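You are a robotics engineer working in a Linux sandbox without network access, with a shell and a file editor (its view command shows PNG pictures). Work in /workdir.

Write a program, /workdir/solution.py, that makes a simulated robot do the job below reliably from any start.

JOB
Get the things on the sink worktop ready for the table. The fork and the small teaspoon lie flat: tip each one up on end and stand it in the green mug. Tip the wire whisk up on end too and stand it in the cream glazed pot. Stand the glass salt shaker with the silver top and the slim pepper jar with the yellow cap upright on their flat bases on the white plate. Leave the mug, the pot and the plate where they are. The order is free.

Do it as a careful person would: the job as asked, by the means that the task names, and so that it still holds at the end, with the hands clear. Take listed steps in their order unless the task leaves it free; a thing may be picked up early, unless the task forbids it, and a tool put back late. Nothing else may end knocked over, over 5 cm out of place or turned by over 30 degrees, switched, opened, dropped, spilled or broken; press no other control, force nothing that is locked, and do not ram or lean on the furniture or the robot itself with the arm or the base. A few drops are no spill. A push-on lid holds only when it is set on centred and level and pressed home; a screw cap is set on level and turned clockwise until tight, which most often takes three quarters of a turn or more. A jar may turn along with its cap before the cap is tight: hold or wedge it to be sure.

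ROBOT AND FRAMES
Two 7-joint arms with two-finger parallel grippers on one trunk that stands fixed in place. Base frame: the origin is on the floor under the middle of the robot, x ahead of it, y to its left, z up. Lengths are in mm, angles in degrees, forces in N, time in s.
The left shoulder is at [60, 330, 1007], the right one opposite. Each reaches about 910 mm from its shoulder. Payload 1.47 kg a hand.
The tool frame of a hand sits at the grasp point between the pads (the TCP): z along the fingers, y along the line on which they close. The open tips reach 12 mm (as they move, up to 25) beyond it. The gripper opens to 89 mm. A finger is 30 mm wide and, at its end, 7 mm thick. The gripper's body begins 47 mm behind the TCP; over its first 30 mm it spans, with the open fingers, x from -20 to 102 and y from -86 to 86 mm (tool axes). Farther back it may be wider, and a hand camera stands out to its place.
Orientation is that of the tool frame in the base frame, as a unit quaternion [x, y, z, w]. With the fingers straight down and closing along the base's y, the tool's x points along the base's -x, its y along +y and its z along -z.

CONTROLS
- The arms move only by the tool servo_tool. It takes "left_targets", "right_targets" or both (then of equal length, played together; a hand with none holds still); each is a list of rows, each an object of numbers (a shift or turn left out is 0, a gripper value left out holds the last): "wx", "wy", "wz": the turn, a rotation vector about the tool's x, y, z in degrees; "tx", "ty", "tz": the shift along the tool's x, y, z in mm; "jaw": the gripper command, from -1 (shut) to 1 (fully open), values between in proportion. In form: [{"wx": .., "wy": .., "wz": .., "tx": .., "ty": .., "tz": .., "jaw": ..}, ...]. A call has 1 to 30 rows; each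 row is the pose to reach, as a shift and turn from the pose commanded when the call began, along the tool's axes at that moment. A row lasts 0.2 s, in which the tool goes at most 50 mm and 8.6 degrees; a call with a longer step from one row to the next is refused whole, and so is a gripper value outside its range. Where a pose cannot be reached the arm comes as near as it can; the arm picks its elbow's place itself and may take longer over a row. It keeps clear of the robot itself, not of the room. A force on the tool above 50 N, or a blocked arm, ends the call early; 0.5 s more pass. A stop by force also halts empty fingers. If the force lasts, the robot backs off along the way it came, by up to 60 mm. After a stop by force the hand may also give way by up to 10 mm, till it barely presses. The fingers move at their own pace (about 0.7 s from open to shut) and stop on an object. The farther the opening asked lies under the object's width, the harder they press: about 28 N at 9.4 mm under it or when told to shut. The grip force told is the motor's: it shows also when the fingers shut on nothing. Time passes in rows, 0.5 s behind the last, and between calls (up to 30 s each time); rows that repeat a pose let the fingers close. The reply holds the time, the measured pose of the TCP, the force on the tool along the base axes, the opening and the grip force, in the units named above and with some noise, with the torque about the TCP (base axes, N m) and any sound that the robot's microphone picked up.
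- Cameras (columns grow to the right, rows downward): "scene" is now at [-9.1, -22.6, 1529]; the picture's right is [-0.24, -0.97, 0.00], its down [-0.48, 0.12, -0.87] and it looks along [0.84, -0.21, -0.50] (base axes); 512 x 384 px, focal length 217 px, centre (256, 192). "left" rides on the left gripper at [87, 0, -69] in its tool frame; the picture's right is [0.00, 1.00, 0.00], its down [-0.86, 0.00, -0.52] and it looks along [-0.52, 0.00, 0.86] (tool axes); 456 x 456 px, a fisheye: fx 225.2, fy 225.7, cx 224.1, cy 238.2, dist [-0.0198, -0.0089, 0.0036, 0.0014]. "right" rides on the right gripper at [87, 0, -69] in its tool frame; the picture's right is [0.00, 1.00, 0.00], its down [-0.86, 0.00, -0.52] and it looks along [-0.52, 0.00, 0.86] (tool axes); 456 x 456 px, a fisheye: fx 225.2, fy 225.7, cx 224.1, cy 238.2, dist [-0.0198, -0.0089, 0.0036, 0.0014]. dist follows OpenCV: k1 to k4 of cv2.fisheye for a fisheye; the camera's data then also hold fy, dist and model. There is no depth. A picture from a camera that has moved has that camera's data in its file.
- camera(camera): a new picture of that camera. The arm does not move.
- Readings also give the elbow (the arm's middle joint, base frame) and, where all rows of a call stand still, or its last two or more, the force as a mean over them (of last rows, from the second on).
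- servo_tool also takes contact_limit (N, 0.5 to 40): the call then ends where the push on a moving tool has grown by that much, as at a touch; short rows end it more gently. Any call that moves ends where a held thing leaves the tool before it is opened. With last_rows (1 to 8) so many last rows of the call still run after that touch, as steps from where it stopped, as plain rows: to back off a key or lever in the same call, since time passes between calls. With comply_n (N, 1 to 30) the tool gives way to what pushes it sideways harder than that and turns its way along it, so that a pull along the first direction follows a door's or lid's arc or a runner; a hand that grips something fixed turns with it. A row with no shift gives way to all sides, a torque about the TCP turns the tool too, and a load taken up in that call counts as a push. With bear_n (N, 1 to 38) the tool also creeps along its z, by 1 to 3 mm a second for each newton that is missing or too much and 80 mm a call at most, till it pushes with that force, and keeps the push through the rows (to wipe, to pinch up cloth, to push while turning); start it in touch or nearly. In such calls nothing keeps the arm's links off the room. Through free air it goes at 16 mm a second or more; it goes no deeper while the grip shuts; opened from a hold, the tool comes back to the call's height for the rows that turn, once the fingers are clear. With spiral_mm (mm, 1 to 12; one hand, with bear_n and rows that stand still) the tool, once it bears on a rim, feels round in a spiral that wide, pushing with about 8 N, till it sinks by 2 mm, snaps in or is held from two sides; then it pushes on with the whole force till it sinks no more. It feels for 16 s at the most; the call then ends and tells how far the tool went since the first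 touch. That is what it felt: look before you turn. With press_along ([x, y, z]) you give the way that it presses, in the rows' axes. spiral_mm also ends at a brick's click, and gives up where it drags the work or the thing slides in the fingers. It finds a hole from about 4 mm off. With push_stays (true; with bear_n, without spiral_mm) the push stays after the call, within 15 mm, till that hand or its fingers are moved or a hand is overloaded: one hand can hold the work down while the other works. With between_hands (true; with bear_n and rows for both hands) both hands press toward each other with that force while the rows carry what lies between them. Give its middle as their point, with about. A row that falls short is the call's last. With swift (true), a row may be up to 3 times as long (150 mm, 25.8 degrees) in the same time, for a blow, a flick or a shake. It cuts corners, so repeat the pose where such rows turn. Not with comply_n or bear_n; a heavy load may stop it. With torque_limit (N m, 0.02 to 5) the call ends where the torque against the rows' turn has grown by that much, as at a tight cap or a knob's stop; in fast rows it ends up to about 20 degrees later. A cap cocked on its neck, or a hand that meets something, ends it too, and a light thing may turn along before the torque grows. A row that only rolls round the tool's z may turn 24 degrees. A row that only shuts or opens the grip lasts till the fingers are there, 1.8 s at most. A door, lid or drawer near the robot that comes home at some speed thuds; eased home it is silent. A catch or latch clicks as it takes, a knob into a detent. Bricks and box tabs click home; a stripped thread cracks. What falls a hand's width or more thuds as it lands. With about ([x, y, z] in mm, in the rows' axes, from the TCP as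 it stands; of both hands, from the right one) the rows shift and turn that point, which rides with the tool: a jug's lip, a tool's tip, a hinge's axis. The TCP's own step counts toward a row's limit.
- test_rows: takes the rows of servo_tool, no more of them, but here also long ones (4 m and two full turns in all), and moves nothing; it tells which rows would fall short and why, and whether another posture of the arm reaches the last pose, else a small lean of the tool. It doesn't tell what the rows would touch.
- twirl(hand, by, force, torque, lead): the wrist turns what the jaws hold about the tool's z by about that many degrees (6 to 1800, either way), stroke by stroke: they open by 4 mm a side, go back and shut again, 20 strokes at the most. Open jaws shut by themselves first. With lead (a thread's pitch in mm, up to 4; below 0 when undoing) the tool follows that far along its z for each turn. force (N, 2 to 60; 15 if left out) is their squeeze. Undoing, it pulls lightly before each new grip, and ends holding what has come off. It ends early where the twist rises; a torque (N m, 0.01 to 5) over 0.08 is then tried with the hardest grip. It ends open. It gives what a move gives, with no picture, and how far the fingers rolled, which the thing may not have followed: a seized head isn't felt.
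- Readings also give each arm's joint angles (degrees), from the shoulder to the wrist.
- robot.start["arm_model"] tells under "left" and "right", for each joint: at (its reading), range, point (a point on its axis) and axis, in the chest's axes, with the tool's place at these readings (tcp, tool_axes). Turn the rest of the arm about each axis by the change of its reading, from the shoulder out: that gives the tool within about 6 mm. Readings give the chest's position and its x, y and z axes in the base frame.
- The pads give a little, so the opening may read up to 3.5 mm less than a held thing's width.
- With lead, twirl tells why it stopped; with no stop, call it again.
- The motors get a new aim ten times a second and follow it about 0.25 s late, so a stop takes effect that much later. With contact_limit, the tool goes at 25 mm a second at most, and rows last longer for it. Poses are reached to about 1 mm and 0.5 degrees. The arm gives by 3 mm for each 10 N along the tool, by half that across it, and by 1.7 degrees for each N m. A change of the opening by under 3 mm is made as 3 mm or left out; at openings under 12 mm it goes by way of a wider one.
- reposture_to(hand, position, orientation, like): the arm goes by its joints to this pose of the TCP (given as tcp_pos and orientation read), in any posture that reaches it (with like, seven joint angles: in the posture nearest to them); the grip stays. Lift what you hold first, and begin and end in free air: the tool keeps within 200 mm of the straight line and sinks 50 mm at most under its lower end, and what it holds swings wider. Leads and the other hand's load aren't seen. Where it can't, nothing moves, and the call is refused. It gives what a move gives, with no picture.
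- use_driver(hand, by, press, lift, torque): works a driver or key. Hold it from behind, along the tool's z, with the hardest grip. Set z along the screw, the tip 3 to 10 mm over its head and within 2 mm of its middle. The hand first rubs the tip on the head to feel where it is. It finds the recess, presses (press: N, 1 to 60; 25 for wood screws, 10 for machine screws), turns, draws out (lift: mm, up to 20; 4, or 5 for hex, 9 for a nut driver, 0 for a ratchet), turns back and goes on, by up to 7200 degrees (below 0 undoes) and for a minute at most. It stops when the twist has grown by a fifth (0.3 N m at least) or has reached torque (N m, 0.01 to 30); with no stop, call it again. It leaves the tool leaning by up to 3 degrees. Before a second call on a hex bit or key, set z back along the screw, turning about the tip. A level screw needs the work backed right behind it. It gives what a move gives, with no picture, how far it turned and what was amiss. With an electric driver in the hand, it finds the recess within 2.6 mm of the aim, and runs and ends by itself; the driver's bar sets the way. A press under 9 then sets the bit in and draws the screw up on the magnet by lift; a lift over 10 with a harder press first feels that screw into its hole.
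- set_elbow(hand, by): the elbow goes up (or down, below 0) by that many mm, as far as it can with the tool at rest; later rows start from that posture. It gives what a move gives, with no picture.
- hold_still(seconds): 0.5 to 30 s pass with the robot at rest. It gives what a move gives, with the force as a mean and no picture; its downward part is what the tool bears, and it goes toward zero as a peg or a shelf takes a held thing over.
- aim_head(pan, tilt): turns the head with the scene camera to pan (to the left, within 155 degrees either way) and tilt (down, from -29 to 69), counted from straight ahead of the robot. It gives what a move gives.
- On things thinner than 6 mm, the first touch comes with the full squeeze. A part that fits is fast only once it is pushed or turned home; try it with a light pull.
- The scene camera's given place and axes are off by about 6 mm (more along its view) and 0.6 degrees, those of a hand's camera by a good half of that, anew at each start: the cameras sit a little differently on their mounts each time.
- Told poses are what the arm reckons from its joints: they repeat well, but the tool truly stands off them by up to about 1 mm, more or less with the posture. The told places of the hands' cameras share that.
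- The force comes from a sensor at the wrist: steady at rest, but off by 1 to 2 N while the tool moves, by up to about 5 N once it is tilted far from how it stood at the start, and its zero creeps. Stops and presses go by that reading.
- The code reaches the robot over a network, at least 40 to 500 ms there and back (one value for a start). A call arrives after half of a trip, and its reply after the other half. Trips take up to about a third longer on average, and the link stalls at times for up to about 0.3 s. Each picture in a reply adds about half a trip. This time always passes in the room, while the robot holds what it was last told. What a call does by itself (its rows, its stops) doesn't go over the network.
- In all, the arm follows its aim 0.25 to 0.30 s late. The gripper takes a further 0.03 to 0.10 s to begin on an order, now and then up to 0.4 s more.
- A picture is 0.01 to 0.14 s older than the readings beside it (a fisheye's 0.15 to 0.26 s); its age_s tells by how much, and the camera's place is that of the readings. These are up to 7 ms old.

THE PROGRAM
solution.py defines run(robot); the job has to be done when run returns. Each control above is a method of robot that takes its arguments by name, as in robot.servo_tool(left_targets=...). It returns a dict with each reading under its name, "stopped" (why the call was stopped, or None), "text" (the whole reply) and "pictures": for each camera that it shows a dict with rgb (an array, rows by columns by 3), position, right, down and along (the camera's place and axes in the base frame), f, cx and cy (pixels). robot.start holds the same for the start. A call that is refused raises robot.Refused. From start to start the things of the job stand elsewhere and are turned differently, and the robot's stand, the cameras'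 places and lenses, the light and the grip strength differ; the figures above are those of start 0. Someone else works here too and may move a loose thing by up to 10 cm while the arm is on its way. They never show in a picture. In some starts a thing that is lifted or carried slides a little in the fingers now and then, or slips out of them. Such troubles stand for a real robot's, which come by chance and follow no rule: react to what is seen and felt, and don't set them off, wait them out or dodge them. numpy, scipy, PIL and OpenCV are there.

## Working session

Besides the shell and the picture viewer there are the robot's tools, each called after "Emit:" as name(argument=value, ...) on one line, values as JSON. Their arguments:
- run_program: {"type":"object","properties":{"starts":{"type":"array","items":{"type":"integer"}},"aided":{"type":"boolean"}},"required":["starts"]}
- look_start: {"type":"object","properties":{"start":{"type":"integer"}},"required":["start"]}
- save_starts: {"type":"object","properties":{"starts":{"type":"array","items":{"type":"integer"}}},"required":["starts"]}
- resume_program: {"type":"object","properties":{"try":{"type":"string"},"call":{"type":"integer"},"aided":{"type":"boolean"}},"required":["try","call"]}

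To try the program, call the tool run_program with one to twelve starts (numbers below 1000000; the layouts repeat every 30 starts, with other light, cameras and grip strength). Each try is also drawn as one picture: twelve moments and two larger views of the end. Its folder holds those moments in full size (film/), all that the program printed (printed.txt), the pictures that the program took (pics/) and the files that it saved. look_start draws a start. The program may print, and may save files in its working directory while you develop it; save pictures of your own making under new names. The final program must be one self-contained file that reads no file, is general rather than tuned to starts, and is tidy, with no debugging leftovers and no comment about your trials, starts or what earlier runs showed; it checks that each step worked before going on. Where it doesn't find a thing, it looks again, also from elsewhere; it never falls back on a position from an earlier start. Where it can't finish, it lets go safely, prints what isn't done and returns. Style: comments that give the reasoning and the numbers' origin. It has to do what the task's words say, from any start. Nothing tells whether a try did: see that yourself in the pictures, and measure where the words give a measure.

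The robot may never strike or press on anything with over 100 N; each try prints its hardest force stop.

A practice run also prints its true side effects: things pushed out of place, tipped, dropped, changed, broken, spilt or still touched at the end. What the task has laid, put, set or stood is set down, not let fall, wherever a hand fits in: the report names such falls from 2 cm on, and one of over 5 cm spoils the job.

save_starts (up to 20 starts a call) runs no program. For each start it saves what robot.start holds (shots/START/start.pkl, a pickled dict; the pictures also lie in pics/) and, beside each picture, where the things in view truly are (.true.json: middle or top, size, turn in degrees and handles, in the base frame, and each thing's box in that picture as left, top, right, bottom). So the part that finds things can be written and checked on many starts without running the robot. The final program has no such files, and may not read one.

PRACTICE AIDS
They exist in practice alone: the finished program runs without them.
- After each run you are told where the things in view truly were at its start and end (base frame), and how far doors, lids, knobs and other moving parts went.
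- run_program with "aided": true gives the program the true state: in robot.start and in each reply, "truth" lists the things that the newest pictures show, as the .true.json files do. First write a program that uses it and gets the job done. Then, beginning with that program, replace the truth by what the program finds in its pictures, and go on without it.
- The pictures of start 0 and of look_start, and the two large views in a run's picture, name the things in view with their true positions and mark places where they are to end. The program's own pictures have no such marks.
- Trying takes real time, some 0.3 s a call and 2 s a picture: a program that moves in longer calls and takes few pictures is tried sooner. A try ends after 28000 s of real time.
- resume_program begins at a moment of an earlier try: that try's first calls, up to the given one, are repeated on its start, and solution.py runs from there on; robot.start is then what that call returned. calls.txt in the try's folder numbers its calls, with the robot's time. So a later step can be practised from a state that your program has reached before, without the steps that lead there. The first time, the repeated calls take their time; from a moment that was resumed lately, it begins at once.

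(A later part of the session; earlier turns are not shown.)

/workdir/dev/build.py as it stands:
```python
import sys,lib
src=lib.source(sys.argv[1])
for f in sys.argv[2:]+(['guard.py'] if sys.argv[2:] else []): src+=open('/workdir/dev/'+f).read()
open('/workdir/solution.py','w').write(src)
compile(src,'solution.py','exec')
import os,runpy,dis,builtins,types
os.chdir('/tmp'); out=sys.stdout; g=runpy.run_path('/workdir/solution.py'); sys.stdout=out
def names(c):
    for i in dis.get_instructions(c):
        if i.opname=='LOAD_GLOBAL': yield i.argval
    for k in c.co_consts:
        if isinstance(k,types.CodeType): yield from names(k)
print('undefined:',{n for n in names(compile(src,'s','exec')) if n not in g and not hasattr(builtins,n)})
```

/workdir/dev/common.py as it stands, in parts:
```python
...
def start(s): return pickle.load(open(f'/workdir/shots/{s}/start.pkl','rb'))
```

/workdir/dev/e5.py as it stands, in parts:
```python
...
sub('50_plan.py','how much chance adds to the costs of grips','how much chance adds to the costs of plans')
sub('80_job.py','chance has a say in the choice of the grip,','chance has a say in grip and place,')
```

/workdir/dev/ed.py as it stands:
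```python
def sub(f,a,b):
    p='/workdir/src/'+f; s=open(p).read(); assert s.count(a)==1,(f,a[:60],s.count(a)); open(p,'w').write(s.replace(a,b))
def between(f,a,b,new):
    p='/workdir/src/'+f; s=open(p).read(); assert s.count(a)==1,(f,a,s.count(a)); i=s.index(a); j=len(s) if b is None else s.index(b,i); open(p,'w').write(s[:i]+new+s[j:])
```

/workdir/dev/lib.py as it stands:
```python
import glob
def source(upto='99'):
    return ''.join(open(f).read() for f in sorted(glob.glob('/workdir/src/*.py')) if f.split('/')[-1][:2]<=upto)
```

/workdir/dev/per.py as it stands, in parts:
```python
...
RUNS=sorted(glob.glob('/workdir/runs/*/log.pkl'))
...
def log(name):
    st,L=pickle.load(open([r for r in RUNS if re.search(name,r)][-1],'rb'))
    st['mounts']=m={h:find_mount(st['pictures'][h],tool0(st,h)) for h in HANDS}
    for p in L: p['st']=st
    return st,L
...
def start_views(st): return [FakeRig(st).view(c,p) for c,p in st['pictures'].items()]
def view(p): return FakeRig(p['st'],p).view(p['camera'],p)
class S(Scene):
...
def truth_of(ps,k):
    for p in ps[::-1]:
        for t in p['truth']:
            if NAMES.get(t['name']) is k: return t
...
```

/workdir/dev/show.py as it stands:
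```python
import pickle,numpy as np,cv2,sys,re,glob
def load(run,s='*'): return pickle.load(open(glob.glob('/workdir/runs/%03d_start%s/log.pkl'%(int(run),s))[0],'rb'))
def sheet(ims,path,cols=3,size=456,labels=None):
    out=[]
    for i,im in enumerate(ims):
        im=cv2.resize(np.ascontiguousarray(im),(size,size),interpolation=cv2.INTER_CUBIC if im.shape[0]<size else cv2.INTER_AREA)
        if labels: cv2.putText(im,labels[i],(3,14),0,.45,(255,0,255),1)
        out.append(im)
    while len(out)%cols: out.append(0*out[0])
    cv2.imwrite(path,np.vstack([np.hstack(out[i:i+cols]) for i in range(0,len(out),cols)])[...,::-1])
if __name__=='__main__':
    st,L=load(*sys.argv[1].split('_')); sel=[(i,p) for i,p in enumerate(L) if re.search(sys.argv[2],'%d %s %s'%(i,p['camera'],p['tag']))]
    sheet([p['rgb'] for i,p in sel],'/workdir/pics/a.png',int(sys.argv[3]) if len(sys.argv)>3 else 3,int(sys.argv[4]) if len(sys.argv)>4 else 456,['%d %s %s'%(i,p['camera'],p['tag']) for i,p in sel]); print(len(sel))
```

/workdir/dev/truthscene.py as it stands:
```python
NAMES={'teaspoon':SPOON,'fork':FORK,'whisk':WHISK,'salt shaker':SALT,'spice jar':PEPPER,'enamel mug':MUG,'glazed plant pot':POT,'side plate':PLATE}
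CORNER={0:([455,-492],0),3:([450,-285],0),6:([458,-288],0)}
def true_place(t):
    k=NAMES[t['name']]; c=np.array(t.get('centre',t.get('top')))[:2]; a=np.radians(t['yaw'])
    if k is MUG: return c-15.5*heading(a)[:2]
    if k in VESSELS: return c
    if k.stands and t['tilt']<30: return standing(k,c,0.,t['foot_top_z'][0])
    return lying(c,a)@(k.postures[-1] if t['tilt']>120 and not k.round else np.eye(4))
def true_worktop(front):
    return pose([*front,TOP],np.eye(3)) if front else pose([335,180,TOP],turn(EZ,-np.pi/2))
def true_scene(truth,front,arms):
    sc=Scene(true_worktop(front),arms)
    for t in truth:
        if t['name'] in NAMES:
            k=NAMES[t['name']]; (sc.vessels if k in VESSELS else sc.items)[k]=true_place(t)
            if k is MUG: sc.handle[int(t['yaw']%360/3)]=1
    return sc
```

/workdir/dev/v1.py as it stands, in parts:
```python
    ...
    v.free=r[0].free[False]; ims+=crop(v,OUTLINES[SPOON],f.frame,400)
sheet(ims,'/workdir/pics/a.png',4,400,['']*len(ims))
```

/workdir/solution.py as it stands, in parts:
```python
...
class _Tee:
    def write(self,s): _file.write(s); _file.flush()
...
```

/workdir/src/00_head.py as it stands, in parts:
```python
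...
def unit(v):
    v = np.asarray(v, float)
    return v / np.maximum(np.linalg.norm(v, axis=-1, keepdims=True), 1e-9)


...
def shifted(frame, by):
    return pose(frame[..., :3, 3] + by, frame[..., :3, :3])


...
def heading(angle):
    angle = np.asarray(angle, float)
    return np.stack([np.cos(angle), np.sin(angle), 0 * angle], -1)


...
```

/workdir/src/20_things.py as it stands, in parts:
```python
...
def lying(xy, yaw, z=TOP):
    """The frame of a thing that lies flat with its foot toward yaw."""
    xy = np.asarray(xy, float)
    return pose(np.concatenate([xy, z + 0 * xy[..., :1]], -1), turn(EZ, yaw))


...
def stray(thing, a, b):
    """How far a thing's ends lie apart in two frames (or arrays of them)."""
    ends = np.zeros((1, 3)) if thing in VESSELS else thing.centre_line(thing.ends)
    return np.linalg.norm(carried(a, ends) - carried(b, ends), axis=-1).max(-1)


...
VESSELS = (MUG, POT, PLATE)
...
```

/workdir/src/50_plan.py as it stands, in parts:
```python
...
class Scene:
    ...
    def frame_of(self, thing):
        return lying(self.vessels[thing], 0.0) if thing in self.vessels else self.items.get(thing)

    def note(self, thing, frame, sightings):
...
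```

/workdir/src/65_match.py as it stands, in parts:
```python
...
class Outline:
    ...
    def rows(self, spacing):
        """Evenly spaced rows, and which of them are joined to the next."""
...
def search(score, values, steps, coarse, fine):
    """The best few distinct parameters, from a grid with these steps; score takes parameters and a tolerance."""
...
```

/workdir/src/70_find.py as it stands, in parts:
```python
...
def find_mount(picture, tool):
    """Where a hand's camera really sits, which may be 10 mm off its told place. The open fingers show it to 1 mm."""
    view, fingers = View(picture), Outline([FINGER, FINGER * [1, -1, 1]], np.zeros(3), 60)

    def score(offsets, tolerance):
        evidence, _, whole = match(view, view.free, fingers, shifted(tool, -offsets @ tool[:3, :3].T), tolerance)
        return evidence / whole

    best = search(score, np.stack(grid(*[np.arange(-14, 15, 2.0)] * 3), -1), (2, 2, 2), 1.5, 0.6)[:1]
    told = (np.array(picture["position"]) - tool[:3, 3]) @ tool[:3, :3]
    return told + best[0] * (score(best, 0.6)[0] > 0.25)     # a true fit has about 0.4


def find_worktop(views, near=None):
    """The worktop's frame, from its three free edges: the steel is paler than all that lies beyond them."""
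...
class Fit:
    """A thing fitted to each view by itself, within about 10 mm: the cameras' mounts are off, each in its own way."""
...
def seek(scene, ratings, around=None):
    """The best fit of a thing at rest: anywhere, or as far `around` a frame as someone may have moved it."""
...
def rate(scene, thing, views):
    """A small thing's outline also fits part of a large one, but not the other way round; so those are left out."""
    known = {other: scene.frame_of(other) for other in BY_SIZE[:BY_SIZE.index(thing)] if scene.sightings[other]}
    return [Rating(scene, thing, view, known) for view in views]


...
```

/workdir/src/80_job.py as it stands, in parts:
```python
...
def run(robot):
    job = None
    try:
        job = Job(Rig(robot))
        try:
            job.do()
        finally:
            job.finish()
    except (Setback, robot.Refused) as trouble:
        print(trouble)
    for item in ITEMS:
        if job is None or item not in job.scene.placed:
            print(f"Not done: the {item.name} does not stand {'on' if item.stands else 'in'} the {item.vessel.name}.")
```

```bash
cd /workdir/dev; export OMP_NUM_THREADS=1; cat per.py | head -40; cat > t_moved2.py <<'E'
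from per import *
import sys
rng=np.random.default_rng(0); rows=[]
for r in RUNS:
    if not re.search(sys.argv[1],r): continue
    st,L=log(r); w=find_worktop(start_views(st))[0]; w=find_worktop([view(p) for p in L[:4]],w)[0]
    for i,p in enumerate(L[:-1]):
        if p['tag'].startswith('watch') and p['tag']!='watch ' and p['camera']=='left':
            k={v.name:v for v in VESSELS}[p['tag'][6:]]
            sc=S(w)
            for o in VESSELS: sc.note(o,lying(true_place(truth_of(L[:i+1],o)),0.),2)
            vs=[view(p),view(L[i+1])]; tr=sc.frame_of(k); R=rate(sc,k,vs)
            fit=seek(sc,R,tr)
            for d in (0,40,60,90):
              for _ in range(1 if d==0 else 2):
                fr=shifted(tr,d*heading(rng.uniform(0,7))); stay=Fit(sc,R,fr)
                angle=min(np.linalg.norm(unit(fit.frame[:3,3]-v.eye)-unit(fr[:3,3]-v.eye)) for v in vs)
                rows.append((VESSELS.index(k),d,stay.total,fit.total,stray(k,fit.frame,fr),stray(k,fit.frame,tr),fit.seen,stay.seen,fit.quality,np.degrees(angle)))
pickle.dump(np.array(rows),open('mv_%s.pkl'%sys.argv[2],'wb'))
E
(timeout 560 python3 t_moved2.py '035_|028_start35[0-5]' a &  timeout 560 python3 t_moved2.py '034_|028_start3(5[6-9]|6)' b; wait); ls mv_*
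```

```text
import lib,pickle,glob,re,time,sys
from show import sheet
exec(lib.source('79')); exec(open('/workdir/dev/truthscene.py').read())
RUNS=sorted(glob.glob('/workdir/runs/*/log.pkl'))
def tool0(st,h): return pose(st[h+'_tcp_pos'],Rotation.from_quat(st[h+'_orientation']).as_matrix())
def log(name):
    st,L=pickle.load(open([r for r in RUNS if re.search(name,r)][-1],'rb'))
    st['mounts']=m={h:find_mount(st['pictures'][h],tool0(st,h)) for h in HANDS}
    for p in L: p['st']=st
    return st,L
class FakeRig(Rig):
    def __init__(s,st,p=None):
        s.now=dict(st); s.arms={h:Arm(st,h) for h in HANDS}; s.mounts=st['mounts']
        if p: s.joints=p['joints'].get; s.tool=p['tools'].get; s.width=p['widths'].get
def start_views(st): return [FakeRig(st).view(c,p) for c,p in st['pictures'].items()]
def view(p): return FakeRig(p['st'],p).view(p['camera'],p)
class S(Scene):
    def __init__(s,w): s.worktop=w; s.vessels={}; s.items={}; s.sightings=dict.fromkeys(BY_SIZE,0); s.placed=set(); s.handled=set(); s.handle=np.zeros(120)
np.set_printoptions(precision=2,suppress=True,linewidth=150)
def front(st):
    T={t['name']:t for t in st['truth']}
    pot=T['glazed plant pot']['centre']
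    return ([455,-492] if pot[1]<150 else [452,-286]) if pot[1]>0 else None
def truth_of(ps,k):
    for p in ps[::-1]:
        for t in p['truth']:
            if NAMES.get(t['name']) is k: return t
def params(k,t):
    tr=true_place(t)
    if k in VESSELS: return tr,(lambda v:lying(v,0.)),np.array([1.,1])
    if k.stands: return foot_of(k,tr)[:2],(lambda v:standing(k,v,0.,t['foot_top_z'][0])),np.array([1.,1])
    return np.r_[tr[:2,3],np.arctan2(tr[1,0],tr[0,0])],(lambda v:lying(v[:,:2],v[:,2])),np.array([1,1,.012])
def crop(v,outline,frame,size=300,mode='both',dots=True):
    pts,j=outline.rows(5); w,sh=outline.trace(pts,np.float32(frame[None]),np.float32(v.eye)); uv=v.project(w[0][sh[0]])
    c=(uv.min(0)+uv.max(0))/2; h=np.ptp(uv,axis=0).max()/2*1.15+8; k=size/2/h
    M=np.array([[k,0,size/2-k*c[0]],[0,k,size/2-k*c[1]]])
    a=cv2.warpAffine(np.clip(v.rgb,0,255).astype('u1'),M,(size,size),flags=cv2.INTER_CUBIC)
    b=cv2.warpAffine(np.dstack([(255-255*v.edges.max(-1)-30*~v.free).astype('u1')]*3),M,(size,size),flags=cv2.INTER_NEAREST)
    for q in (uv-c)*k+size/2:
        cv2.circle(b,tuple(q.round().astype(int).tolist()),1,(255,0,0),-1)
mv_a.pkl
mv_b.pkl
```

```bash
cd /workdir/dev; python3 - <<'E'
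import pickle,numpy as np
R=np.vstack([pickle.load(open(f'mv_{x}.pkl','rb')) for x in 'ab'])
k,d,st,ft,sy,er,fs,ss,fq,an=R.T
inner=np.array([39,84,58])[k.astype(int)]
base=(an>1.1)&(sy>28)&(ft>np.maximum(np.maximum(1.5*st,st+.04),0))
rules={'now':base,'seen':base&((ss>0.1)|(fq>0.1)),'seen+far':base&((ss>0.1)|(fq>0.1))&(sy>np.maximum(28,.55*inner))}
for n,m in rules.items():
    print(n)
    for kk in range(3): print('  ',kk,[(dd,'%d/%d'%(m[(k==kk)&(d==dd)].sum(),((k==kk)&(d==dd)).sum())) for dd in (0,40,60,90)])
np.set_printoptions(precision=2,suppress=True); print(R[base&(d==0)])
m=(k==0)&(d==0); print(np.percentile(ss[m],[0,5,10,25,50]),np.percentile(st[m],[0,5,10,25,50]))
E
```

```text
now
   0 [(0, '3/149'), (40, '268/298'), (60, '290/298'), (90, '294/298')]
   1 [(0, '1/73'), (40, '122/146'), (60, '145/146'), (90, '146/146')]
   2 [(0, '0/144'), (40, '287/288'), (60, '288/288'), (90, '288/288')]
seen
   0 [(0, '0/149'), (40, '257/298'), (60, '282/298'), (90, '278/298')]
   1 [(0, '1/73'), (40, '122/146'), (60, '145/146'), (90, '146/146')]
   2 [(0, '0/144'), (40, '287/288'), (60, '288/288'), (90, '288/288')]
seen+far
   0 [(0, '0/149'), (40, '257/298'), (60, '282/298'), (90, '278/298')]
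   1 [(0, '0/73'), (40, '28/146'), (60, '139/146'), (90, '146/146')]
   2 [(0, '0/144'), (40, '287/288'), (60, '288/288'), (90, '288/288')]
[[  1.     0.     0.11   0.19  41.62  41.62   0.99   0.98   0.19   1.1 ]
 [  0.     0.     0.     0.06 141.15 141.15   0.53   0.     0.06   7.62]
 [  0.     0.     0.     0.05  50.74  50.74   0.09   0.     0.05   2.95]
 [  0.     0.     0.     0.06  86.14  86.14   0.21   0.     0.06   4.47]]
[0.   0.13 0.19 0.3  0.43] [-0.03  0.    0.02  0.04  0.08]
```

```bash
cd /workdir/dev; export OMP_NUM_THREADS=1; python3 - <<'E'
from ed import sub
sub('80_job.py','''    except (Setback, robot.Refused) as trouble:
        print(trouble)
''','''    except Exception as trouble:     # whatever it was, what is left undone has still to be told
        print(f"The job ended early: {trouble}")
''')
E
python3 build.py 99; cd ..; wc -l solution.py; awk 'length>120' solution.py | wc -l; grep -n -i 'truth\|pickle\|open(\|debug\|trial\|start [0-9]\|TODO' solution.py | head; python3 - <<'E'
import re
s=open('/workdir/solution.py').read()
print([m.start() for m in re.finditer(r'\n{4,}',s)], [ (s[m.start()-30:m.end()+40]) for m in re.finditer(r'[^\n]\n{1,2}# -----',s)], len(re.findall(r'[ \t]+\n',s)))
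E
python3 -m pyflakes solution.py 2>&1 | head -5; cp solution.py old/solution_fallback3.py; md5sum solution.py
```

```text
undefined: set()
2050 solution.py
0
1377:        trials = values[:, None] + moves
1378:        scores = score(trials.reshape(-1, len(steps))).reshape(len(values), -1)
1379:        values, moves = trials[np.arange(len(values)), scores.argmax(1)], moves / 1.6
[61071] ['cost[other]\n    return unproven\n# ---------------------------------------------'] 0
python3.13: No module named pyflakes
07da38073122af9fb3da0e0ea36345fe  solution.py
```

```bash
cd /workdir/dev; export OMP_NUM_THREADS=1; cat lib.py | head; python3 - <<'E'
p='/workdir/src/50_plan.py'; s=open(p).read().rstrip('\n')+'\n\n\n'; open(p,'w').write(s)
p='/workdir/src/55_views.py'; s=open(p).read().strip('\n')+'\n'; open(p,'w').write(s)
E
python3 build.py 99; cd ..; python3 - <<'E'
import re,ast
s=open('/workdir/solution.py').read()
print([s[m.start()-30:m.end()+40] for m in re.finditer(r'\n{4,}',s)], [ (s[m.start()-30:m.end()+40]) for m in re.finditer(r'[^\n]\n{1,2}# -----',s)], repr(s[-30:]))
t=ast.parse(s); names=[n.name for n in ast.walk(t) if isinstance(n,(ast.FunctionDef,ast.ClassDef))]+[x.id for n in t.body if isinstance(n,ast.Assign) for y in n.targets for x in ast.walk(y) if isinstance(x,ast.Name)]
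print('unused',[n for n in set(names) if len(re.findall(r'\b%s\b'%n,s))<2])
E
cp solution.py old/solution_fallback3.py; md5sum solution.py
```

```text
import glob
def source(upto='99'):
    return ''.join(open(f).read() for f in sorted(glob.glob('/workdir/src/*.py')) if f.split('/')[-1][:2]<=upto)
undefined: set()
[] [] 'n\'} the {item.vessel.name}.")\n'
unused ['__call__']
def0473b4b2be0c664ca7f4c2b8e943c  solution.py
```

Emit:
run_program(starts=[1016,1047,1078,1109,1140,1171,1202,1233,1264,1295,1326,1357])

```text
start 1016: the program ran to its end; ended at 619 s after 355 calls; force stops 0; side effects: none; picture: runs/036_start1016/film.png
truly, at the start (base frame, mm): teaspoon middle [729.0, 57.0, 917.0], turned -180.0 degrees; enamel mug middle [871.0, 36.0, 950.0], turned 97.0 degrees; fork middle [446.0, 97.0, 921.0], turned -161.0 degrees; whisk middle [544.0, -69.0, 937.0], turned 170.0 degrees; glazed plant pot middle [889.0, -216.0, 1017.0], turned 11.0 degrees; spice jar middle [391.0, -328.0, 960.0], turned -106.0 degrees; side plate top [579.0, -357.0, 916.0], turned 2.0 degrees; salt shaker middle [405.0, -199.0, 954.0], turned -148.0 degrees; lid middle [391.0, -328.0, 1004.0], turned -106.0 degrees
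truly, at the end (base frame, mm): enamel mug middle [871.0, 36.0, 950.0], turned 97.0 degrees; fork middle [840.0, 51.0, 1009.0], turned -32.0 degrees; whisk middle [875.0, -226.0, 1042.0], turned 49.0 degrees; glazed plant pot middle [889.0, -216.0, 1017.0], turned 11.0 degrees; spice jar middle [557.0, -334.0, 966.0], turned -97.0 degrees; side plate top [579.0, -357.0, 916.0], turned 2.0 degrees; salt shaker middle [601.0, -379.0, 960.0], turned -133.0 degrees
truly, parts that move: sink unit cupboard door turns from 0 (shut) to 94 (open) degrees: 0 at the start, 0 to 0 on the way, 0 at the end; tap lever turns from 0 (shut) to 40 (open) degrees: -0 at the start, -0 to -0 on the way, -0 at the end; tap spout turns from 0 (shut) to 60 (open) degrees: 0 at the start, 0 to 0 on the way, 0 at the end

start 1047: the program ran to its end; ended at 673 s after 345 calls; force stops 0; side effects: none; picture: runs/036_start1047/film.png
truly, at the start (base frame, mm): teaspoon middle [445.0, 139.0, 917.0], turned -78.0 degrees; enamel mug middle [874.0, 77.0, 950.0], turned 88.0 degrees; fork middle [589.0, 85.0, 921.0], turned -180.0 degrees; whisk middle [589.0, 20.0, 937.0], turned -180.0 degrees; glazed plant pot middle [879.0, -120.0, 1017.0], turned 90.0 degrees; spice jar middle [416.0, -224.0, 960.0], turned -13.0 degrees; side plate top [631.0, -187.0, 916.0], turned -111.0 degrees; salt shaker middle [448.0, -128.0, 954.0], turned -19.0 degrees; lid middle [416.0, -224.0, 1004.0], turned -13.0 degrees
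truly, at the end (base frame, mm): enamel mug middle [874.0, 77.0, 950.0], turned 88.0 degrees; fork middle [903.0, 48.0, 987.0], turned 157.0 degrees; glazed plant pot middle [879.0, -120.0, 1017.0], turned 90.0 degrees; spice jar middle [603.0, -187.0, 966.0], turned -4.0 degrees; side plate top [631.0, -187.0, 916.0], turned -111.0 degrees; salt shaker middle [661.0, -187.0, 960.0], turned -84.0 degrees
truly, parts that move: sink unit cupboard door turns from 0 (shut) to 94 (open) degrees: 0 at the start, 0 to 0 on the way, 0 at the end
the fork slipped out

start 1078: the program ran to its end; ended at 604 s after 307 calls; force stops 0; side effects: none; picture: runs/036_start1078/film.png
truly, at the start (base frame, mm): teaspoon middle [526.0, 112.0, 917.0], turned 50.0 degrees; enamel mug middle [860.0, -31.0, 950.0], turned -178.0 degrees; fork middle [650.0, 105.0, 921.0], turned -116.0 degrees; whisk middle [524.0, -52.0, 937.0], turned 180.0 degrees; glazed plant pot middle [839.0, -235.0, 1017.0], turned 93.0 degrees; spice jar middle [444.0, -247.0, 960.0], turned 78.0 degrees; side plate top [590.0, -251.0, 916.0], turned 90.0 degrees; salt shaker middle [415.0, -316.0, 954.0], turned -87.0 degrees; lid middle [444.0, -247.0, 1004.0], turned 78.0 degrees
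truly, at the end (base frame, mm): enamel mug middle [860.0, -31.0, 950.0], turned -178.0 degrees; fork middle [832.0, -36.0, 1010.0], turned 1.0 degrees; whisk middle [825.0, -222.0, 1042.0], turned -66.0 degrees; glazed plant pot middle [839.0, -235.0, 1017.0], turned 93.0 degrees; spice jar middle [569.0, -228.0, 966.0], turned 88.0 degrees; side plate top [590.0, -251.0, 916.0], turned 90.0 degrees; salt shaker middle [610.0, -272.0, 960.0], turned -92.0 degrees
truly, parts that move: sink unit cupboard door turns from 0 (shut) to 94 (open) degrees: 0 at the start, 0 to 0 on the way, 0 at the end

start 1109: the program ran to its end; ended at 707 s after 357 calls; force stops 0; side effects: none; picture: runs/036_start1109/film.png
truly, at the start (base frame, mm): teaspoon middle [538.0, 130.0, 917.0], turned -97.0 degrees; enamel mug middle [695.0, 92.0, 950.0], turned 153.0 degrees; fork middle [418.0, -2.0, 921.0], turned 94.0 degrees; whisk middle [490.0, -145.0, 937.0], turned -180.0 degrees; glazed plant pot middle [799.0, -311.0, 1017.0], turned -117.0 degrees; spice jar middle [367.0, -395.0, 960.0], turned 18.0 degrees; side plate top [540.0, -335.0, 916.0], turned 90.0 degrees; salt shaker middle [397.0, -225.0, 954.0], turned -118.0 degrees; lid middle [367.0, -395.0, 1004.0], turned 18.0 degrees
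truly, at the end (base frame, mm): teaspoon middle [723.0, 107.0, 972.0], turned -101.0 degrees; enamel mug middle [696.0, 93.0, 950.0], turned 152.0 degrees; fork middle [676.0, 115.0, 1009.0], turned -33.0 degrees; whisk middle [778.0, -298.0, 1037.0], turned -30.0 degrees; glazed plant pot middle [799.0, -311.0, 1017.0], turned -117.0 degrees; spice jar middle [521.0, -315.0, 966.0], turned 26.0 degrees; side plate top [540.0, -335.0, 916.0], turned 90.0 degrees; salt shaker middle [562.0, -355.0, 960.0], turned -111.0 degrees
truly, parts that move: sink unit cupboard door turns from 0 (shut) to 94 (open) degrees: 0 at the start, 0 to 0 on the way, 0 at the end
the whisk slipped out
the whisk slipped out

start 1140: the program ran to its end; ended at 682 s after 388 calls; force stops 0; side effects: none; picture: runs/036_start1140/film.png
truly, at the start (base frame, mm): teaspoon middle [509.0, -269.0, 917.0], turned 91.0 degrees; enamel mug middle [542.0, 30.0, 950.0], turned -36.0 degrees; fork middle [565.0, -233.0, 921.0], turned -90.0 degrees; whisk middle [640.0, -270.0, 937.0], turned -92.0 degrees; glazed plant pot middle [826.0, 59.0, 1017.0], turned -86.0 degrees; spice jar middle [646.0, -461.0, 960.0], turned -17.0 degrees; side plate top [883.0, -356.0, 916.0], turned -16.0 degrees; salt shaker middle [767.0, -192.0, 954.0], turned -20.0 degrees
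truly, at the end (base frame, mm): teaspoon middle [548.0, 29.0, 967.0], turned -171.0 degrees; enamel mug middle [545.0, 29.0, 950.0], turned -35.0 degrees; fork middle [563.0, 25.0, 990.0], turned 146.0 degrees; whisk middle [806.0, 43.0, 1036.0], turned 36.0 degrees; glazed plant pot middle [826.0, 59.0, 1017.0], turned -86.0 degrees; spice jar middle [862.0, -334.0, 966.0], turned 7.0 degrees; side plate top [883.0, -356.0, 916.0], turned -16.0 degrees; salt shaker middle [905.0, -378.0, 960.0], turned -60.0 degrees
truly, parts that move: sink unit cupboard door turns from 0 (shut) to 94 (open) degrees: 0 at the start, 0 to 0 on the way, 0 at the end; tap spout turns from 0 (shut) to 60 (open) degrees: 0 at the start, 0 to 0 on the way, 0 at the end; tap lever turns from 0 (shut) to 40 (open) degrees: -0 at the start, -0 to -0 on the way, -0 at the end
the fork is not where it was
the fork is not where it was
the whisk slipped out
the fork slipped out

start 1171: the program ran to its end; ended at 500 s after 292 calls; force stops 0; side effects: none; picture: runs/036_start1171/film.png
truly, at the start (base frame, mm): teaspoon middle [589.0, 163.0, 917.0], turned -3.0 degrees; enamel mug middle [894.0, 94.0, 950.0], turned 10.0 degrees; fork middle [603.0, 85.0, 921.0], turned -180.0 degrees; whisk middle [466.0, -2.0, 936.0], turned 11.0 degrees; glazed plant pot middle [893.0, -120.0, 1017.0], turned 90.0 degrees; spice jar middle [492.0, -270.0, 960.0], turned 177.0 degrees; side plate top [652.0, -226.0, 916.0], turned 16.0 degrees; salt shaker middle [413.0, -224.0, 954.0], turned -131.0 degrees; lid middle [492.0, -270.0, 1004.0], turned 177.0 degrees
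truly, at the end (base frame, mm): enamel mug middle [894.0, 94.0, 950.0], turned 10.0 degrees; fork middle [836.0, 76.0, 1008.0], turned 20.0 degrees; whisk middle [876.0, -134.0, 1042.0], turned 9.0 degrees; glazed plant pot middle [893.0, -120.0, 1017.0], turned 90.0 degrees; spice jar middle [625.0, -227.0, 966.0], turned -173.0 degrees; side plate top [652.0, -226.0, 916.0], turned 16.0 degrees; salt shaker middle [683.0, -227.0, 960.0], turned -101.0 degrees
truly, parts that move: sink unit cupboard door turns from 0 (shut) to 94 (open) degrees: 0 at the start, 0 to 0 on the way, 0 at the end

start 1202: the program ran to its end; ended at 677 s after 385 calls; force stops 0; side effects: none; picture: runs/036_start1202/film.png
truly, at the start (base frame, mm): teaspoon middle [535.0, 145.0, 917.0], turned -7.0 degrees; enamel mug middle [774.0, 71.0, 950.0], turned 163.0 degrees; fork middle [496.0, 85.0, 921.0], turned -180.0 degrees; whisk middle [496.0, 20.0, 937.0], turned 180.0 degrees; glazed plant pot middle [810.0, -184.0, 1017.0], turned 78.0 degrees; spice jar middle [380.0, -250.0, 960.0], turned -78.0 degrees; side plate top [542.0, -258.0, 916.0], turned 102.0 degrees; salt shaker middle [414.0, -59.0, 954.0], turned -70.0 degrees; lid middle [380.0, -250.0, 1004.0], turned -78.0 degrees
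truly, at the end (base frame, mm): enamel mug middle [770.0, 69.0, 950.0], turned 169.0 degrees; fork middle [769.0, 34.0, 987.0], turned 53.0 degrees; whisk middle [793.0, -177.0, 1041.0], turned -23.0 degrees; glazed plant pot middle [810.0, -184.0, 1017.0], turned 78.0 degrees; spice jar middle [527.0, -258.0, 966.0], turned -79.0 degrees; side plate top [558.0, -258.0, 916.0], turned 101.0 degrees; salt shaker middle [588.0, -258.0, 960.0], turned -96.0 degrees
truly, parts that move: sink unit cupboard door turns from 0 (shut) to 94 (open) degrees: 0 at the start, 0 to 0 on the way, 0 at the end
the whisk slipped out

start 1233: the program ran to its end; ended at 563 s after 313 calls; force stops 0; side effects: none; picture: runs/036_start1233/film.png
truly, at the start (base frame, mm): teaspoon middle [477.0, -5.0, 917.0], turned 95.0 degrees; enamel mug middle [514.0, 255.0, 950.0], turned 44.0 degrees; fork middle [535.0, -110.0, 921.0], turned -90.0 degrees; whisk middle [600.0, -110.0, 937.0], turned -90.0 degrees; glazed plant pot middle [807.0, 236.0, 1017.0], turned 115.0 degrees; spice jar middle [827.0, -261.0, 960.0], turned -62.0 degrees; side plate top [817.0, -59.0, 916.0], turned -170.0 degrees; salt shaker middle [734.0, -259.0, 954.0], turned 67.0 degrees
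truly, at the end (base frame, mm): teaspoon middle [494.0, 230.0, 967.0], turned 99.0 degrees; enamel mug middle [514.0, 256.0, 950.0], turned 45.0 degrees; fork middle [523.0, 274.0, 989.0], turned -112.0 degrees; whisk middle [788.0, 236.0, 1042.0], turned -28.0 degrees; glazed plant pot middle [807.0, 236.0, 1017.0], turned 115.0 degrees; spice jar middle [788.0, -60.0, 966.0], turned -51.0 degrees; salt shaker middle [847.0, -59.0, 960.0], turned 77.0 degrees
truly, parts that move: tap spout turns from 0 (shut) to 60 (open) degrees: 0 at the start, 0 to 0 on the way, 0 at the end; tap lever turns from 0 (shut) to 40 (open) degrees: -0 at the start, -0 to -0 on the way, -0 at the end; sink unit cupboard door turns from 0 (shut) to 94 (open) degrees: 0 at the start, 0 to 0 on the way, 0 at the end
the fingers did not get the teaspoon

start 1264: the program ran to its end; ended at 819 s after 420 calls; force stops 0; side effects: none; picture: runs/036_start1264/film.png
truly, at the start (base frame, mm): teaspoon middle [384.0, 77.0, 917.0], turned -83.0 degrees; enamel mug middle [837.0, 77.0, 950.0], turned 159.0 degrees; fork middle [515.0, 94.0, 921.0], turned -76.0 degrees; whisk middle [540.0, -78.0, 937.0], turned -180.0 degrees; glazed plant pot middle [872.0, -239.0, 1017.0], turned -24.0 degrees; spice jar middle [378.0, -373.0, 960.0], turned 97.0 degrees; side plate top [590.0, -299.0, 916.0], turned 84.0 degrees; salt shaker middle [386.0, -217.0, 954.0], turned -49.0 degrees; lid middle [378.0, -373.0, 1004.0], turned 97.0 degrees
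truly, at the end (base frame, mm): enamel mug middle [838.0, 76.0, 950.0], turned 159.0 degrees; fork middle [885.0, 72.0, 987.0], turned -177.0 degrees; whisk middle [848.0, -238.0, 1041.0], turned 33.0 degrees; glazed plant pot middle [872.0, -239.0, 1017.0], turned -24.0 degrees; spice jar middle [569.0, -277.0, 966.0], turned 107.0 degrees; side plate top [590.0, -299.0, 916.0], turned 84.0 degrees; salt shaker middle [614.0, -321.0, 960.0], turned -14.0 degrees
truly, parts that move: sink unit cupboard door turns from 0 (shut) to 94 (open) degrees: 0 at the start, 0 to 0 on the way, 0 at the end; tap spout turns from 0 (shut) to 60 (open) degrees: 0 at the start, 0 to 0 on the way, 0 at the end; tap lever turns from 0 (shut) to 40 (open) degrees: -0 at the start, -0 to -0 on the way, -0 at the end

start 1295: the program ran to its end; ended at 444 s after 268 calls; force stops 0; side effects: none; picture: runs/036_start1295/film.png
truly, at the start (base frame, mm): teaspoon middle [556.0, 143.0, 917.0], turned -23.0 degrees; enamel mug middle [859.0, 60.0, 950.0], turned -160.0 degrees; fork middle [540.0, 21.0, 921.0], turned -180.0 degrees; whisk middle [540.0, -44.0, 937.0], turned -180.0 degrees; glazed plant pot middle [853.0, -165.0, 1017.0], turned 107.0 degrees; spice jar middle [424.0, -113.0, 960.0], turned 179.0 degrees; side plate top [570.0, -202.0, 916.0], turned -5.0 degrees; salt shaker middle [387.0, 37.0, 954.0], turned 10.0 degrees; lid middle [424.0, -113.0, 1004.0], turned 179.0 degrees
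truly, at the end (base frame, mm): enamel mug middle [860.0, 61.0, 950.0], turned -160.0 degrees; fork middle [907.0, 68.0, 988.0], turned 174.0 degrees; glazed plant pot middle [854.0, -165.0, 1017.0], turned 107.0 degrees; spice jar middle [541.0, -202.0, 966.0], turned 155.0 degrees; side plate top [570.0, -202.0, 916.0], turned -5.0 degrees; salt shaker middle [600.0, -202.0, 960.0], turned -49.0 degrees
truly, parts that move: sink unit cupboard door turns from 0 (shut) to 94 (open) degrees: 0 at the start, 0 to 0 on the way, 0 at the end

start 1326: the program ran to its end; ended at 557 s after 317 calls; force stops 0; side effects: none; picture: runs/036_start1326/film.png
truly, at the start (base frame, mm): teaspoon middle [510.0, -52.0, 917.0], turned -90.0 degrees; enamel mug middle [553.0, 223.0, 950.0], turned -58.0 degrees; fork middle [565.0, -52.0, 921.0], turned -90.0 degrees; whisk middle [630.0, -52.0, 937.0], turned -90.0 degrees; glazed plant pot middle [912.0, 240.0, 1017.0], turned -10.0 degrees; spice jar middle [844.0, -146.0, 960.0], turned 48.0 degrees; side plate top [820.0, -2.0, 916.0], turned 180.0 degrees; salt shaker middle [544.0, -197.0, 954.0], turned 155.0 degrees
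truly, at the end (base frame, mm): teaspoon middle [550.0, 265.0, 973.0], turned -151.0 degrees; enamel mug middle [554.0, 223.0, 950.0], turned -58.0 degrees; fork middle [539.0, 268.0, 987.0], turned -82.0 degrees; whisk middle [858.0, 217.0, 1040.0], turned -45.0 degrees; glazed plant pot middle [873.0, 203.0, 1017.0], turned -9.0 degrees; spice jar middle [791.0, -1.0, 966.0], turned 69.0 degrees; salt shaker middle [853.0, -3.0, 960.0], turned -170.0 degrees
truly, parts that move: tap spout turns from 0 (shut) to 60 (open) degrees: 0 at the start, 0 to 0 on the way, 0 at the end; tap lever turns from 0 (shut) to 40 (open) degrees: -0 at the start, -0 to -0 on the way, -0 at the end; sink unit cupboard door turns from 0 (shut) to 94 (open) degrees: 0 at the start, 0 to 0 on the way, 0 at the end
the teaspoon slipped out

start 1357: the program ran to its end; ended at 732 s after 370 calls; force stops 0; side effects: none; picture: runs/036_start1357/film.png
truly, at the start (base frame, mm): teaspoon middle [415.0, 152.0, 917.0], turned -31.0 degrees; enamel mug middle [810.0, 104.0, 950.0], turned 131.0 degrees; fork middle [446.0, 50.0, 921.0], turned 11.0 degrees; whisk middle [540.0, -47.0, 937.0], turned 180.0 degrees; glazed plant pot middle [861.0, -185.0, 1017.0], turned -35.0 degrees; spice jar middle [435.0, -405.0, 960.0], turned -79.0 degrees; side plate top [590.0, -237.0, 916.0], turned 90.0 degrees; salt shaker middle [386.0, -157.0, 954.0], turned -40.0 degrees; lid middle [435.0, -405.0, 1004.0], turned -79.0 degrees
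truly, at the end (base frame, mm): enamel mug middle [810.0, 104.0, 950.0], turned 131.0 degrees; whisk middle [841.0, -175.0, 1040.0], turned -49.0 degrees; glazed plant pot middle [861.0, -185.0, 1017.0], turned -35.0 degrees; spice jar middle [571.0, -218.0, 966.0], turned -69.0 degrees; side plate top [590.0, -237.0, 916.0], turned 90.0 degrees; salt shaker middle [611.0, -258.0, 960.0], turned -20.0 degrees
Not sure: the teaspoon was let go in the mug, but is not to be made out there.
```

```bash
cd /workdir/runs; ls 036_start1357 036_start1357/film; ls 036_start1357/pics | wc -l; ls 036_start1357/pics | head -8; head -12 036_start1357/calls.txt | cut -c1-150
```

```text
036_start1357:
calls.txt
film
film.png
pics
printed.txt
solution.py

036_start1357/film:
00_0s.png
01_29s.png
02_81s.png
03_106s.png
04_137s.png
05_172s.png
06_232s.png
07_290s.png
08_362s.png
09_450s.png
10_590s.png
11_732s.png
162
000_left.json
000_left.png
000_right.json
000_right.png
000_scene.json
000_scene.png
014_left.json
014_left.png
1 3.6 s reposture_to
2 5.0 s reposture_to
3 6.5 s reposture_to
4 7.9 s reposture_to
5 9.4 s reposture_to
6 12.2 s reposture_to
7 15.6 s reposture_to
8 21.8 s reposture_to
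9 24.6 s reposture_to
10 25.9 s hold_still
11 26.2 s camera
12 28.8 s reposture_to
```

View /workdir/runs/036_start1357/film.png

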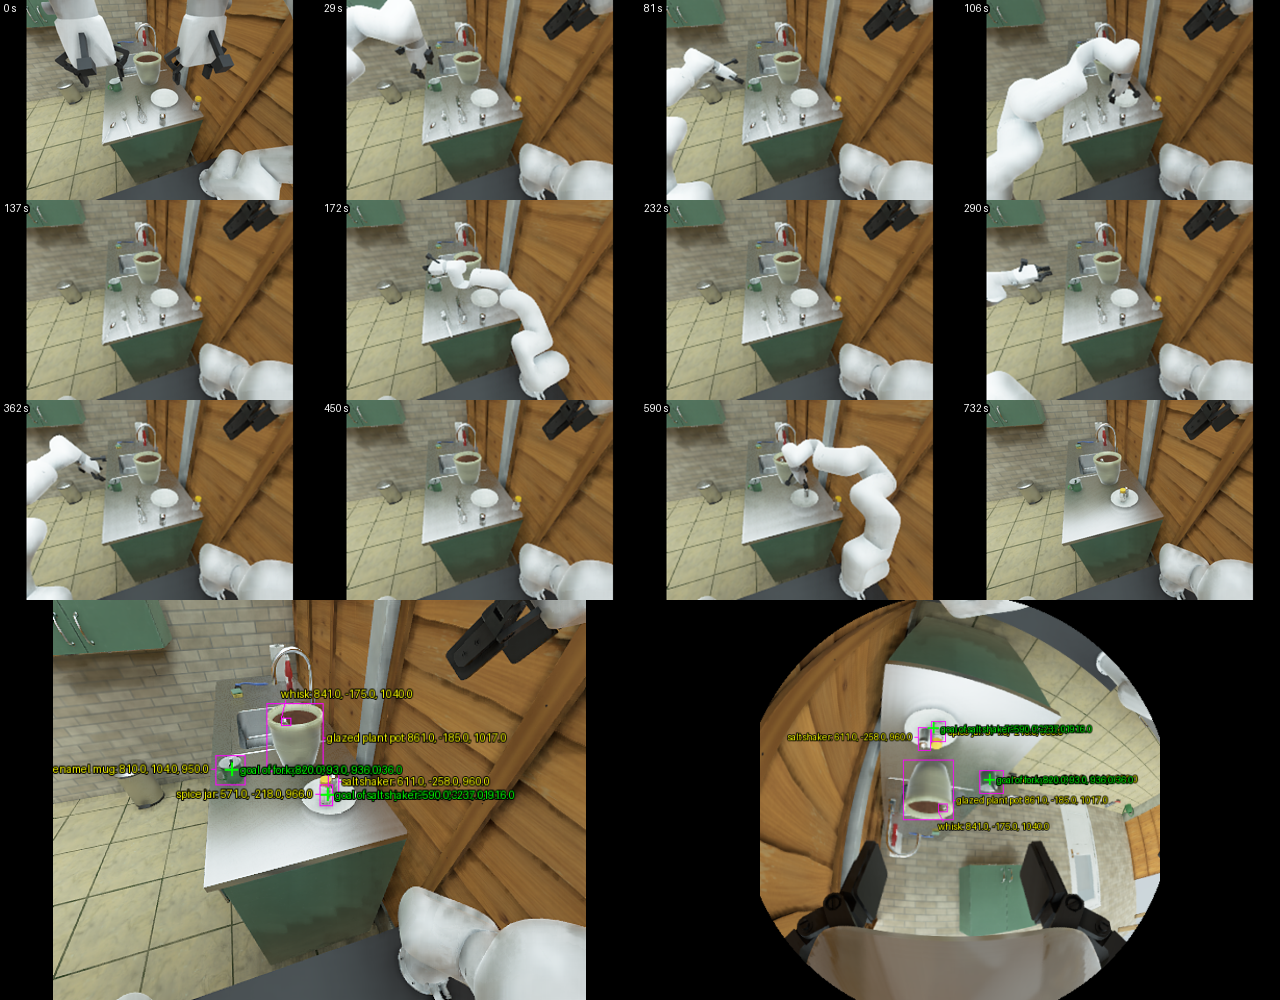

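```bash
cd /workdir/dev; export OMP_NUM_THREADS=1; cat ../runs/036_start1357/pics/014_left.json; echo; cat ../runs/036_start1357/printed.txt | head; cat > endview.py <<'E'
"""endview.py batch vessel  start:x,y ... : the last close views of a vessel in each run"""
import sys,glob,json,cv2,numpy as np
batch,ves=sys.argv[1:3]; n=int(sys.argv[3])
z,half={'mug':(1000,105),'pot':(1120,150),'plate':(945,110)}[ves]
tiles=[]
for a in sys.argv[4:]:
    s,xy=a.split(':'); P=np.r_[list(map(float,xy.split(','))),z]; got=[]
    for f in sorted(glob.glob(f'/workdir/runs/{batch}_start{s}/pics/*.json'))[::-1]:
        j=json.load(open(f))
        if 'dist' not in j: continue
        d=np.array([j['right'],j['down'],j['along']])@(P-j['position']); r=np.linalg.norm(d); th=np.arccos(d[2]/r)
        if r>(420 if ves!='plate' else 520) or r<200 or th>0.6 or (j['position'][2]-z)/r<0.45: continue
        u=d[:2]/np.linalg.norm(d[:2])*th*j['f']+[j['cx'],j['cy']]; k=120/(half/r*j['f'])
        im=cv2.warpAffine(cv2.imread(f[:-4]+'png'),np.array([[k,0,120-k*u[0]],[0,k,120-k*u[1]]]),(240,240),flags=cv2.INTER_CUBIC)
        cv2.putText(im,s+' '+f.split('/')[-1][:5],(2,12),0,.45,(255,0,255),1); got.append(im)
        if len(got)==n: break
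    tiles+=got[::-1]+[np.zeros((240,240,3),'u1')]*(n-len(got))
c=6 if n in (1,2,3,6) else 8; tiles+=[np.zeros((240,240,3),'u1')]*(-len(tiles)%c)
cv2.imwrite('/workdir/pics/a.png',np.vstack([np.hstack(tiles[i:i+c]) for i in range(0,len(tiles),c)]))
E
python3 endview.py 036 mug 2 1016:871,36 1047:874,77 1078:860,-31 1109:696,93 1140:545,29 1171:894,94 1202:770,69 1233:514,256 1264:838,76 1295:860,61 1326:554,223 1357:810,104
```

```text
{"position": [544.5, 214.7, 1222.2], "right": [0.9848, -0.1738, -0.0018], "down": [-0.1237, -0.7085, 0.6948], "along": [-0.1221, -0.6839, -0.7192], "f": 225.2, "cx": 224.1, "cy": 238.2, "fy": 225.7, "dist": [-0.0198, -0.0089, 0.0036, 0.0014], "model": "fisheye", "age_s": 0.225}
Not sure: the teaspoon was let go in the mug, but is not to be made out there.
```

View /workdir/pics/a.png

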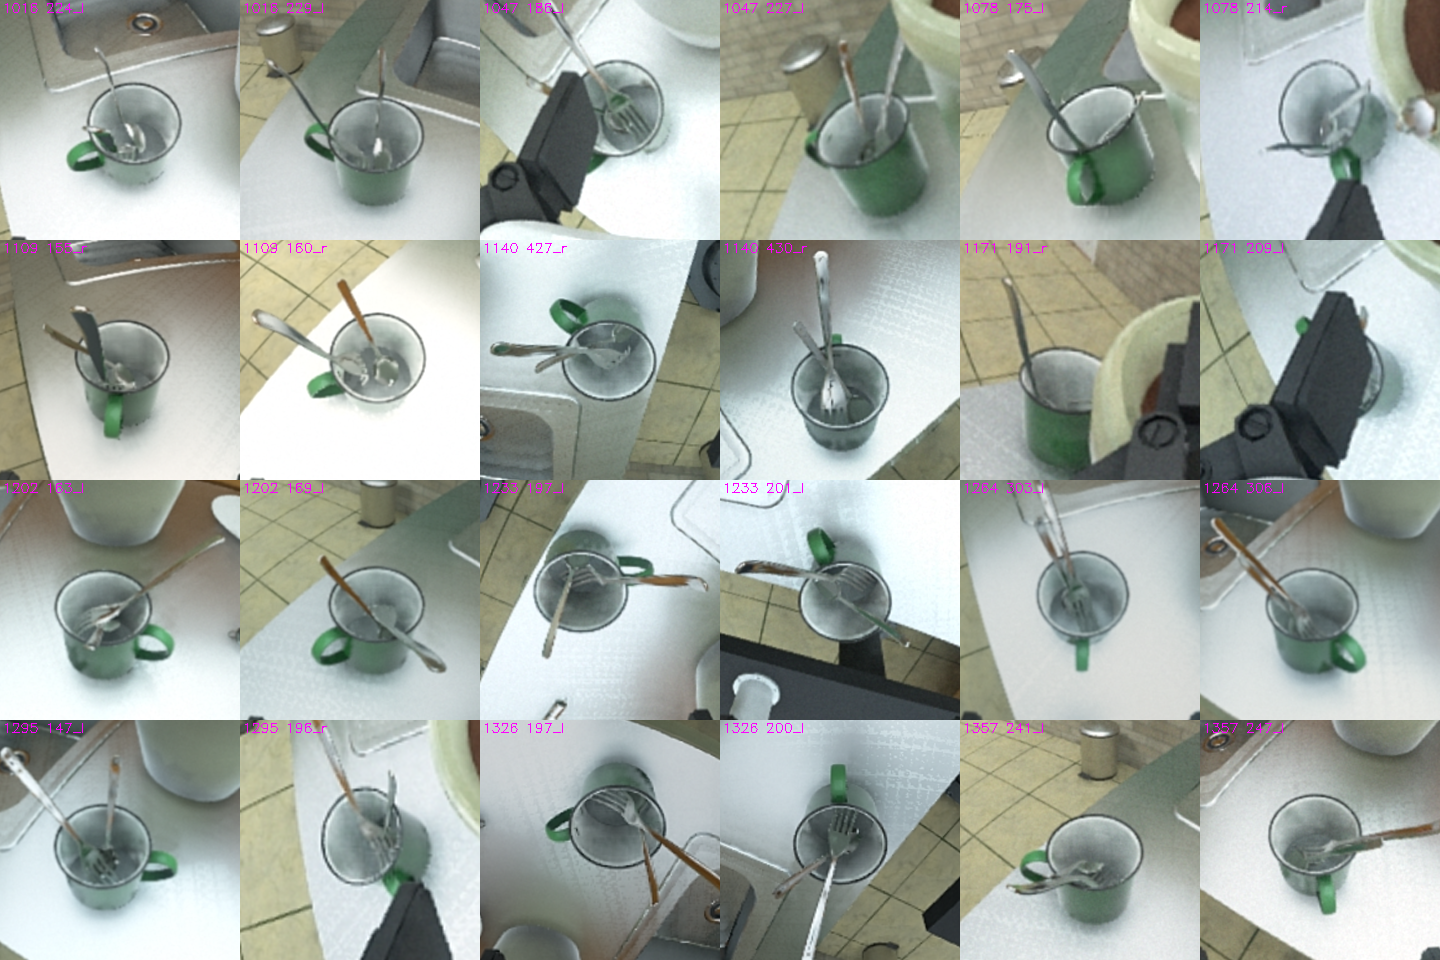

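```bash
cd /workdir/dev; export OMP_NUM_THREADS=1; python3 endview.py 036 mug 12 1171:894,94 1357:810,104; python3 -c "
import cv2; a=cv2.imread('/workdir/pics/a.png'); print(a.shape)"
```

```text
(720, 1920, 3)
```

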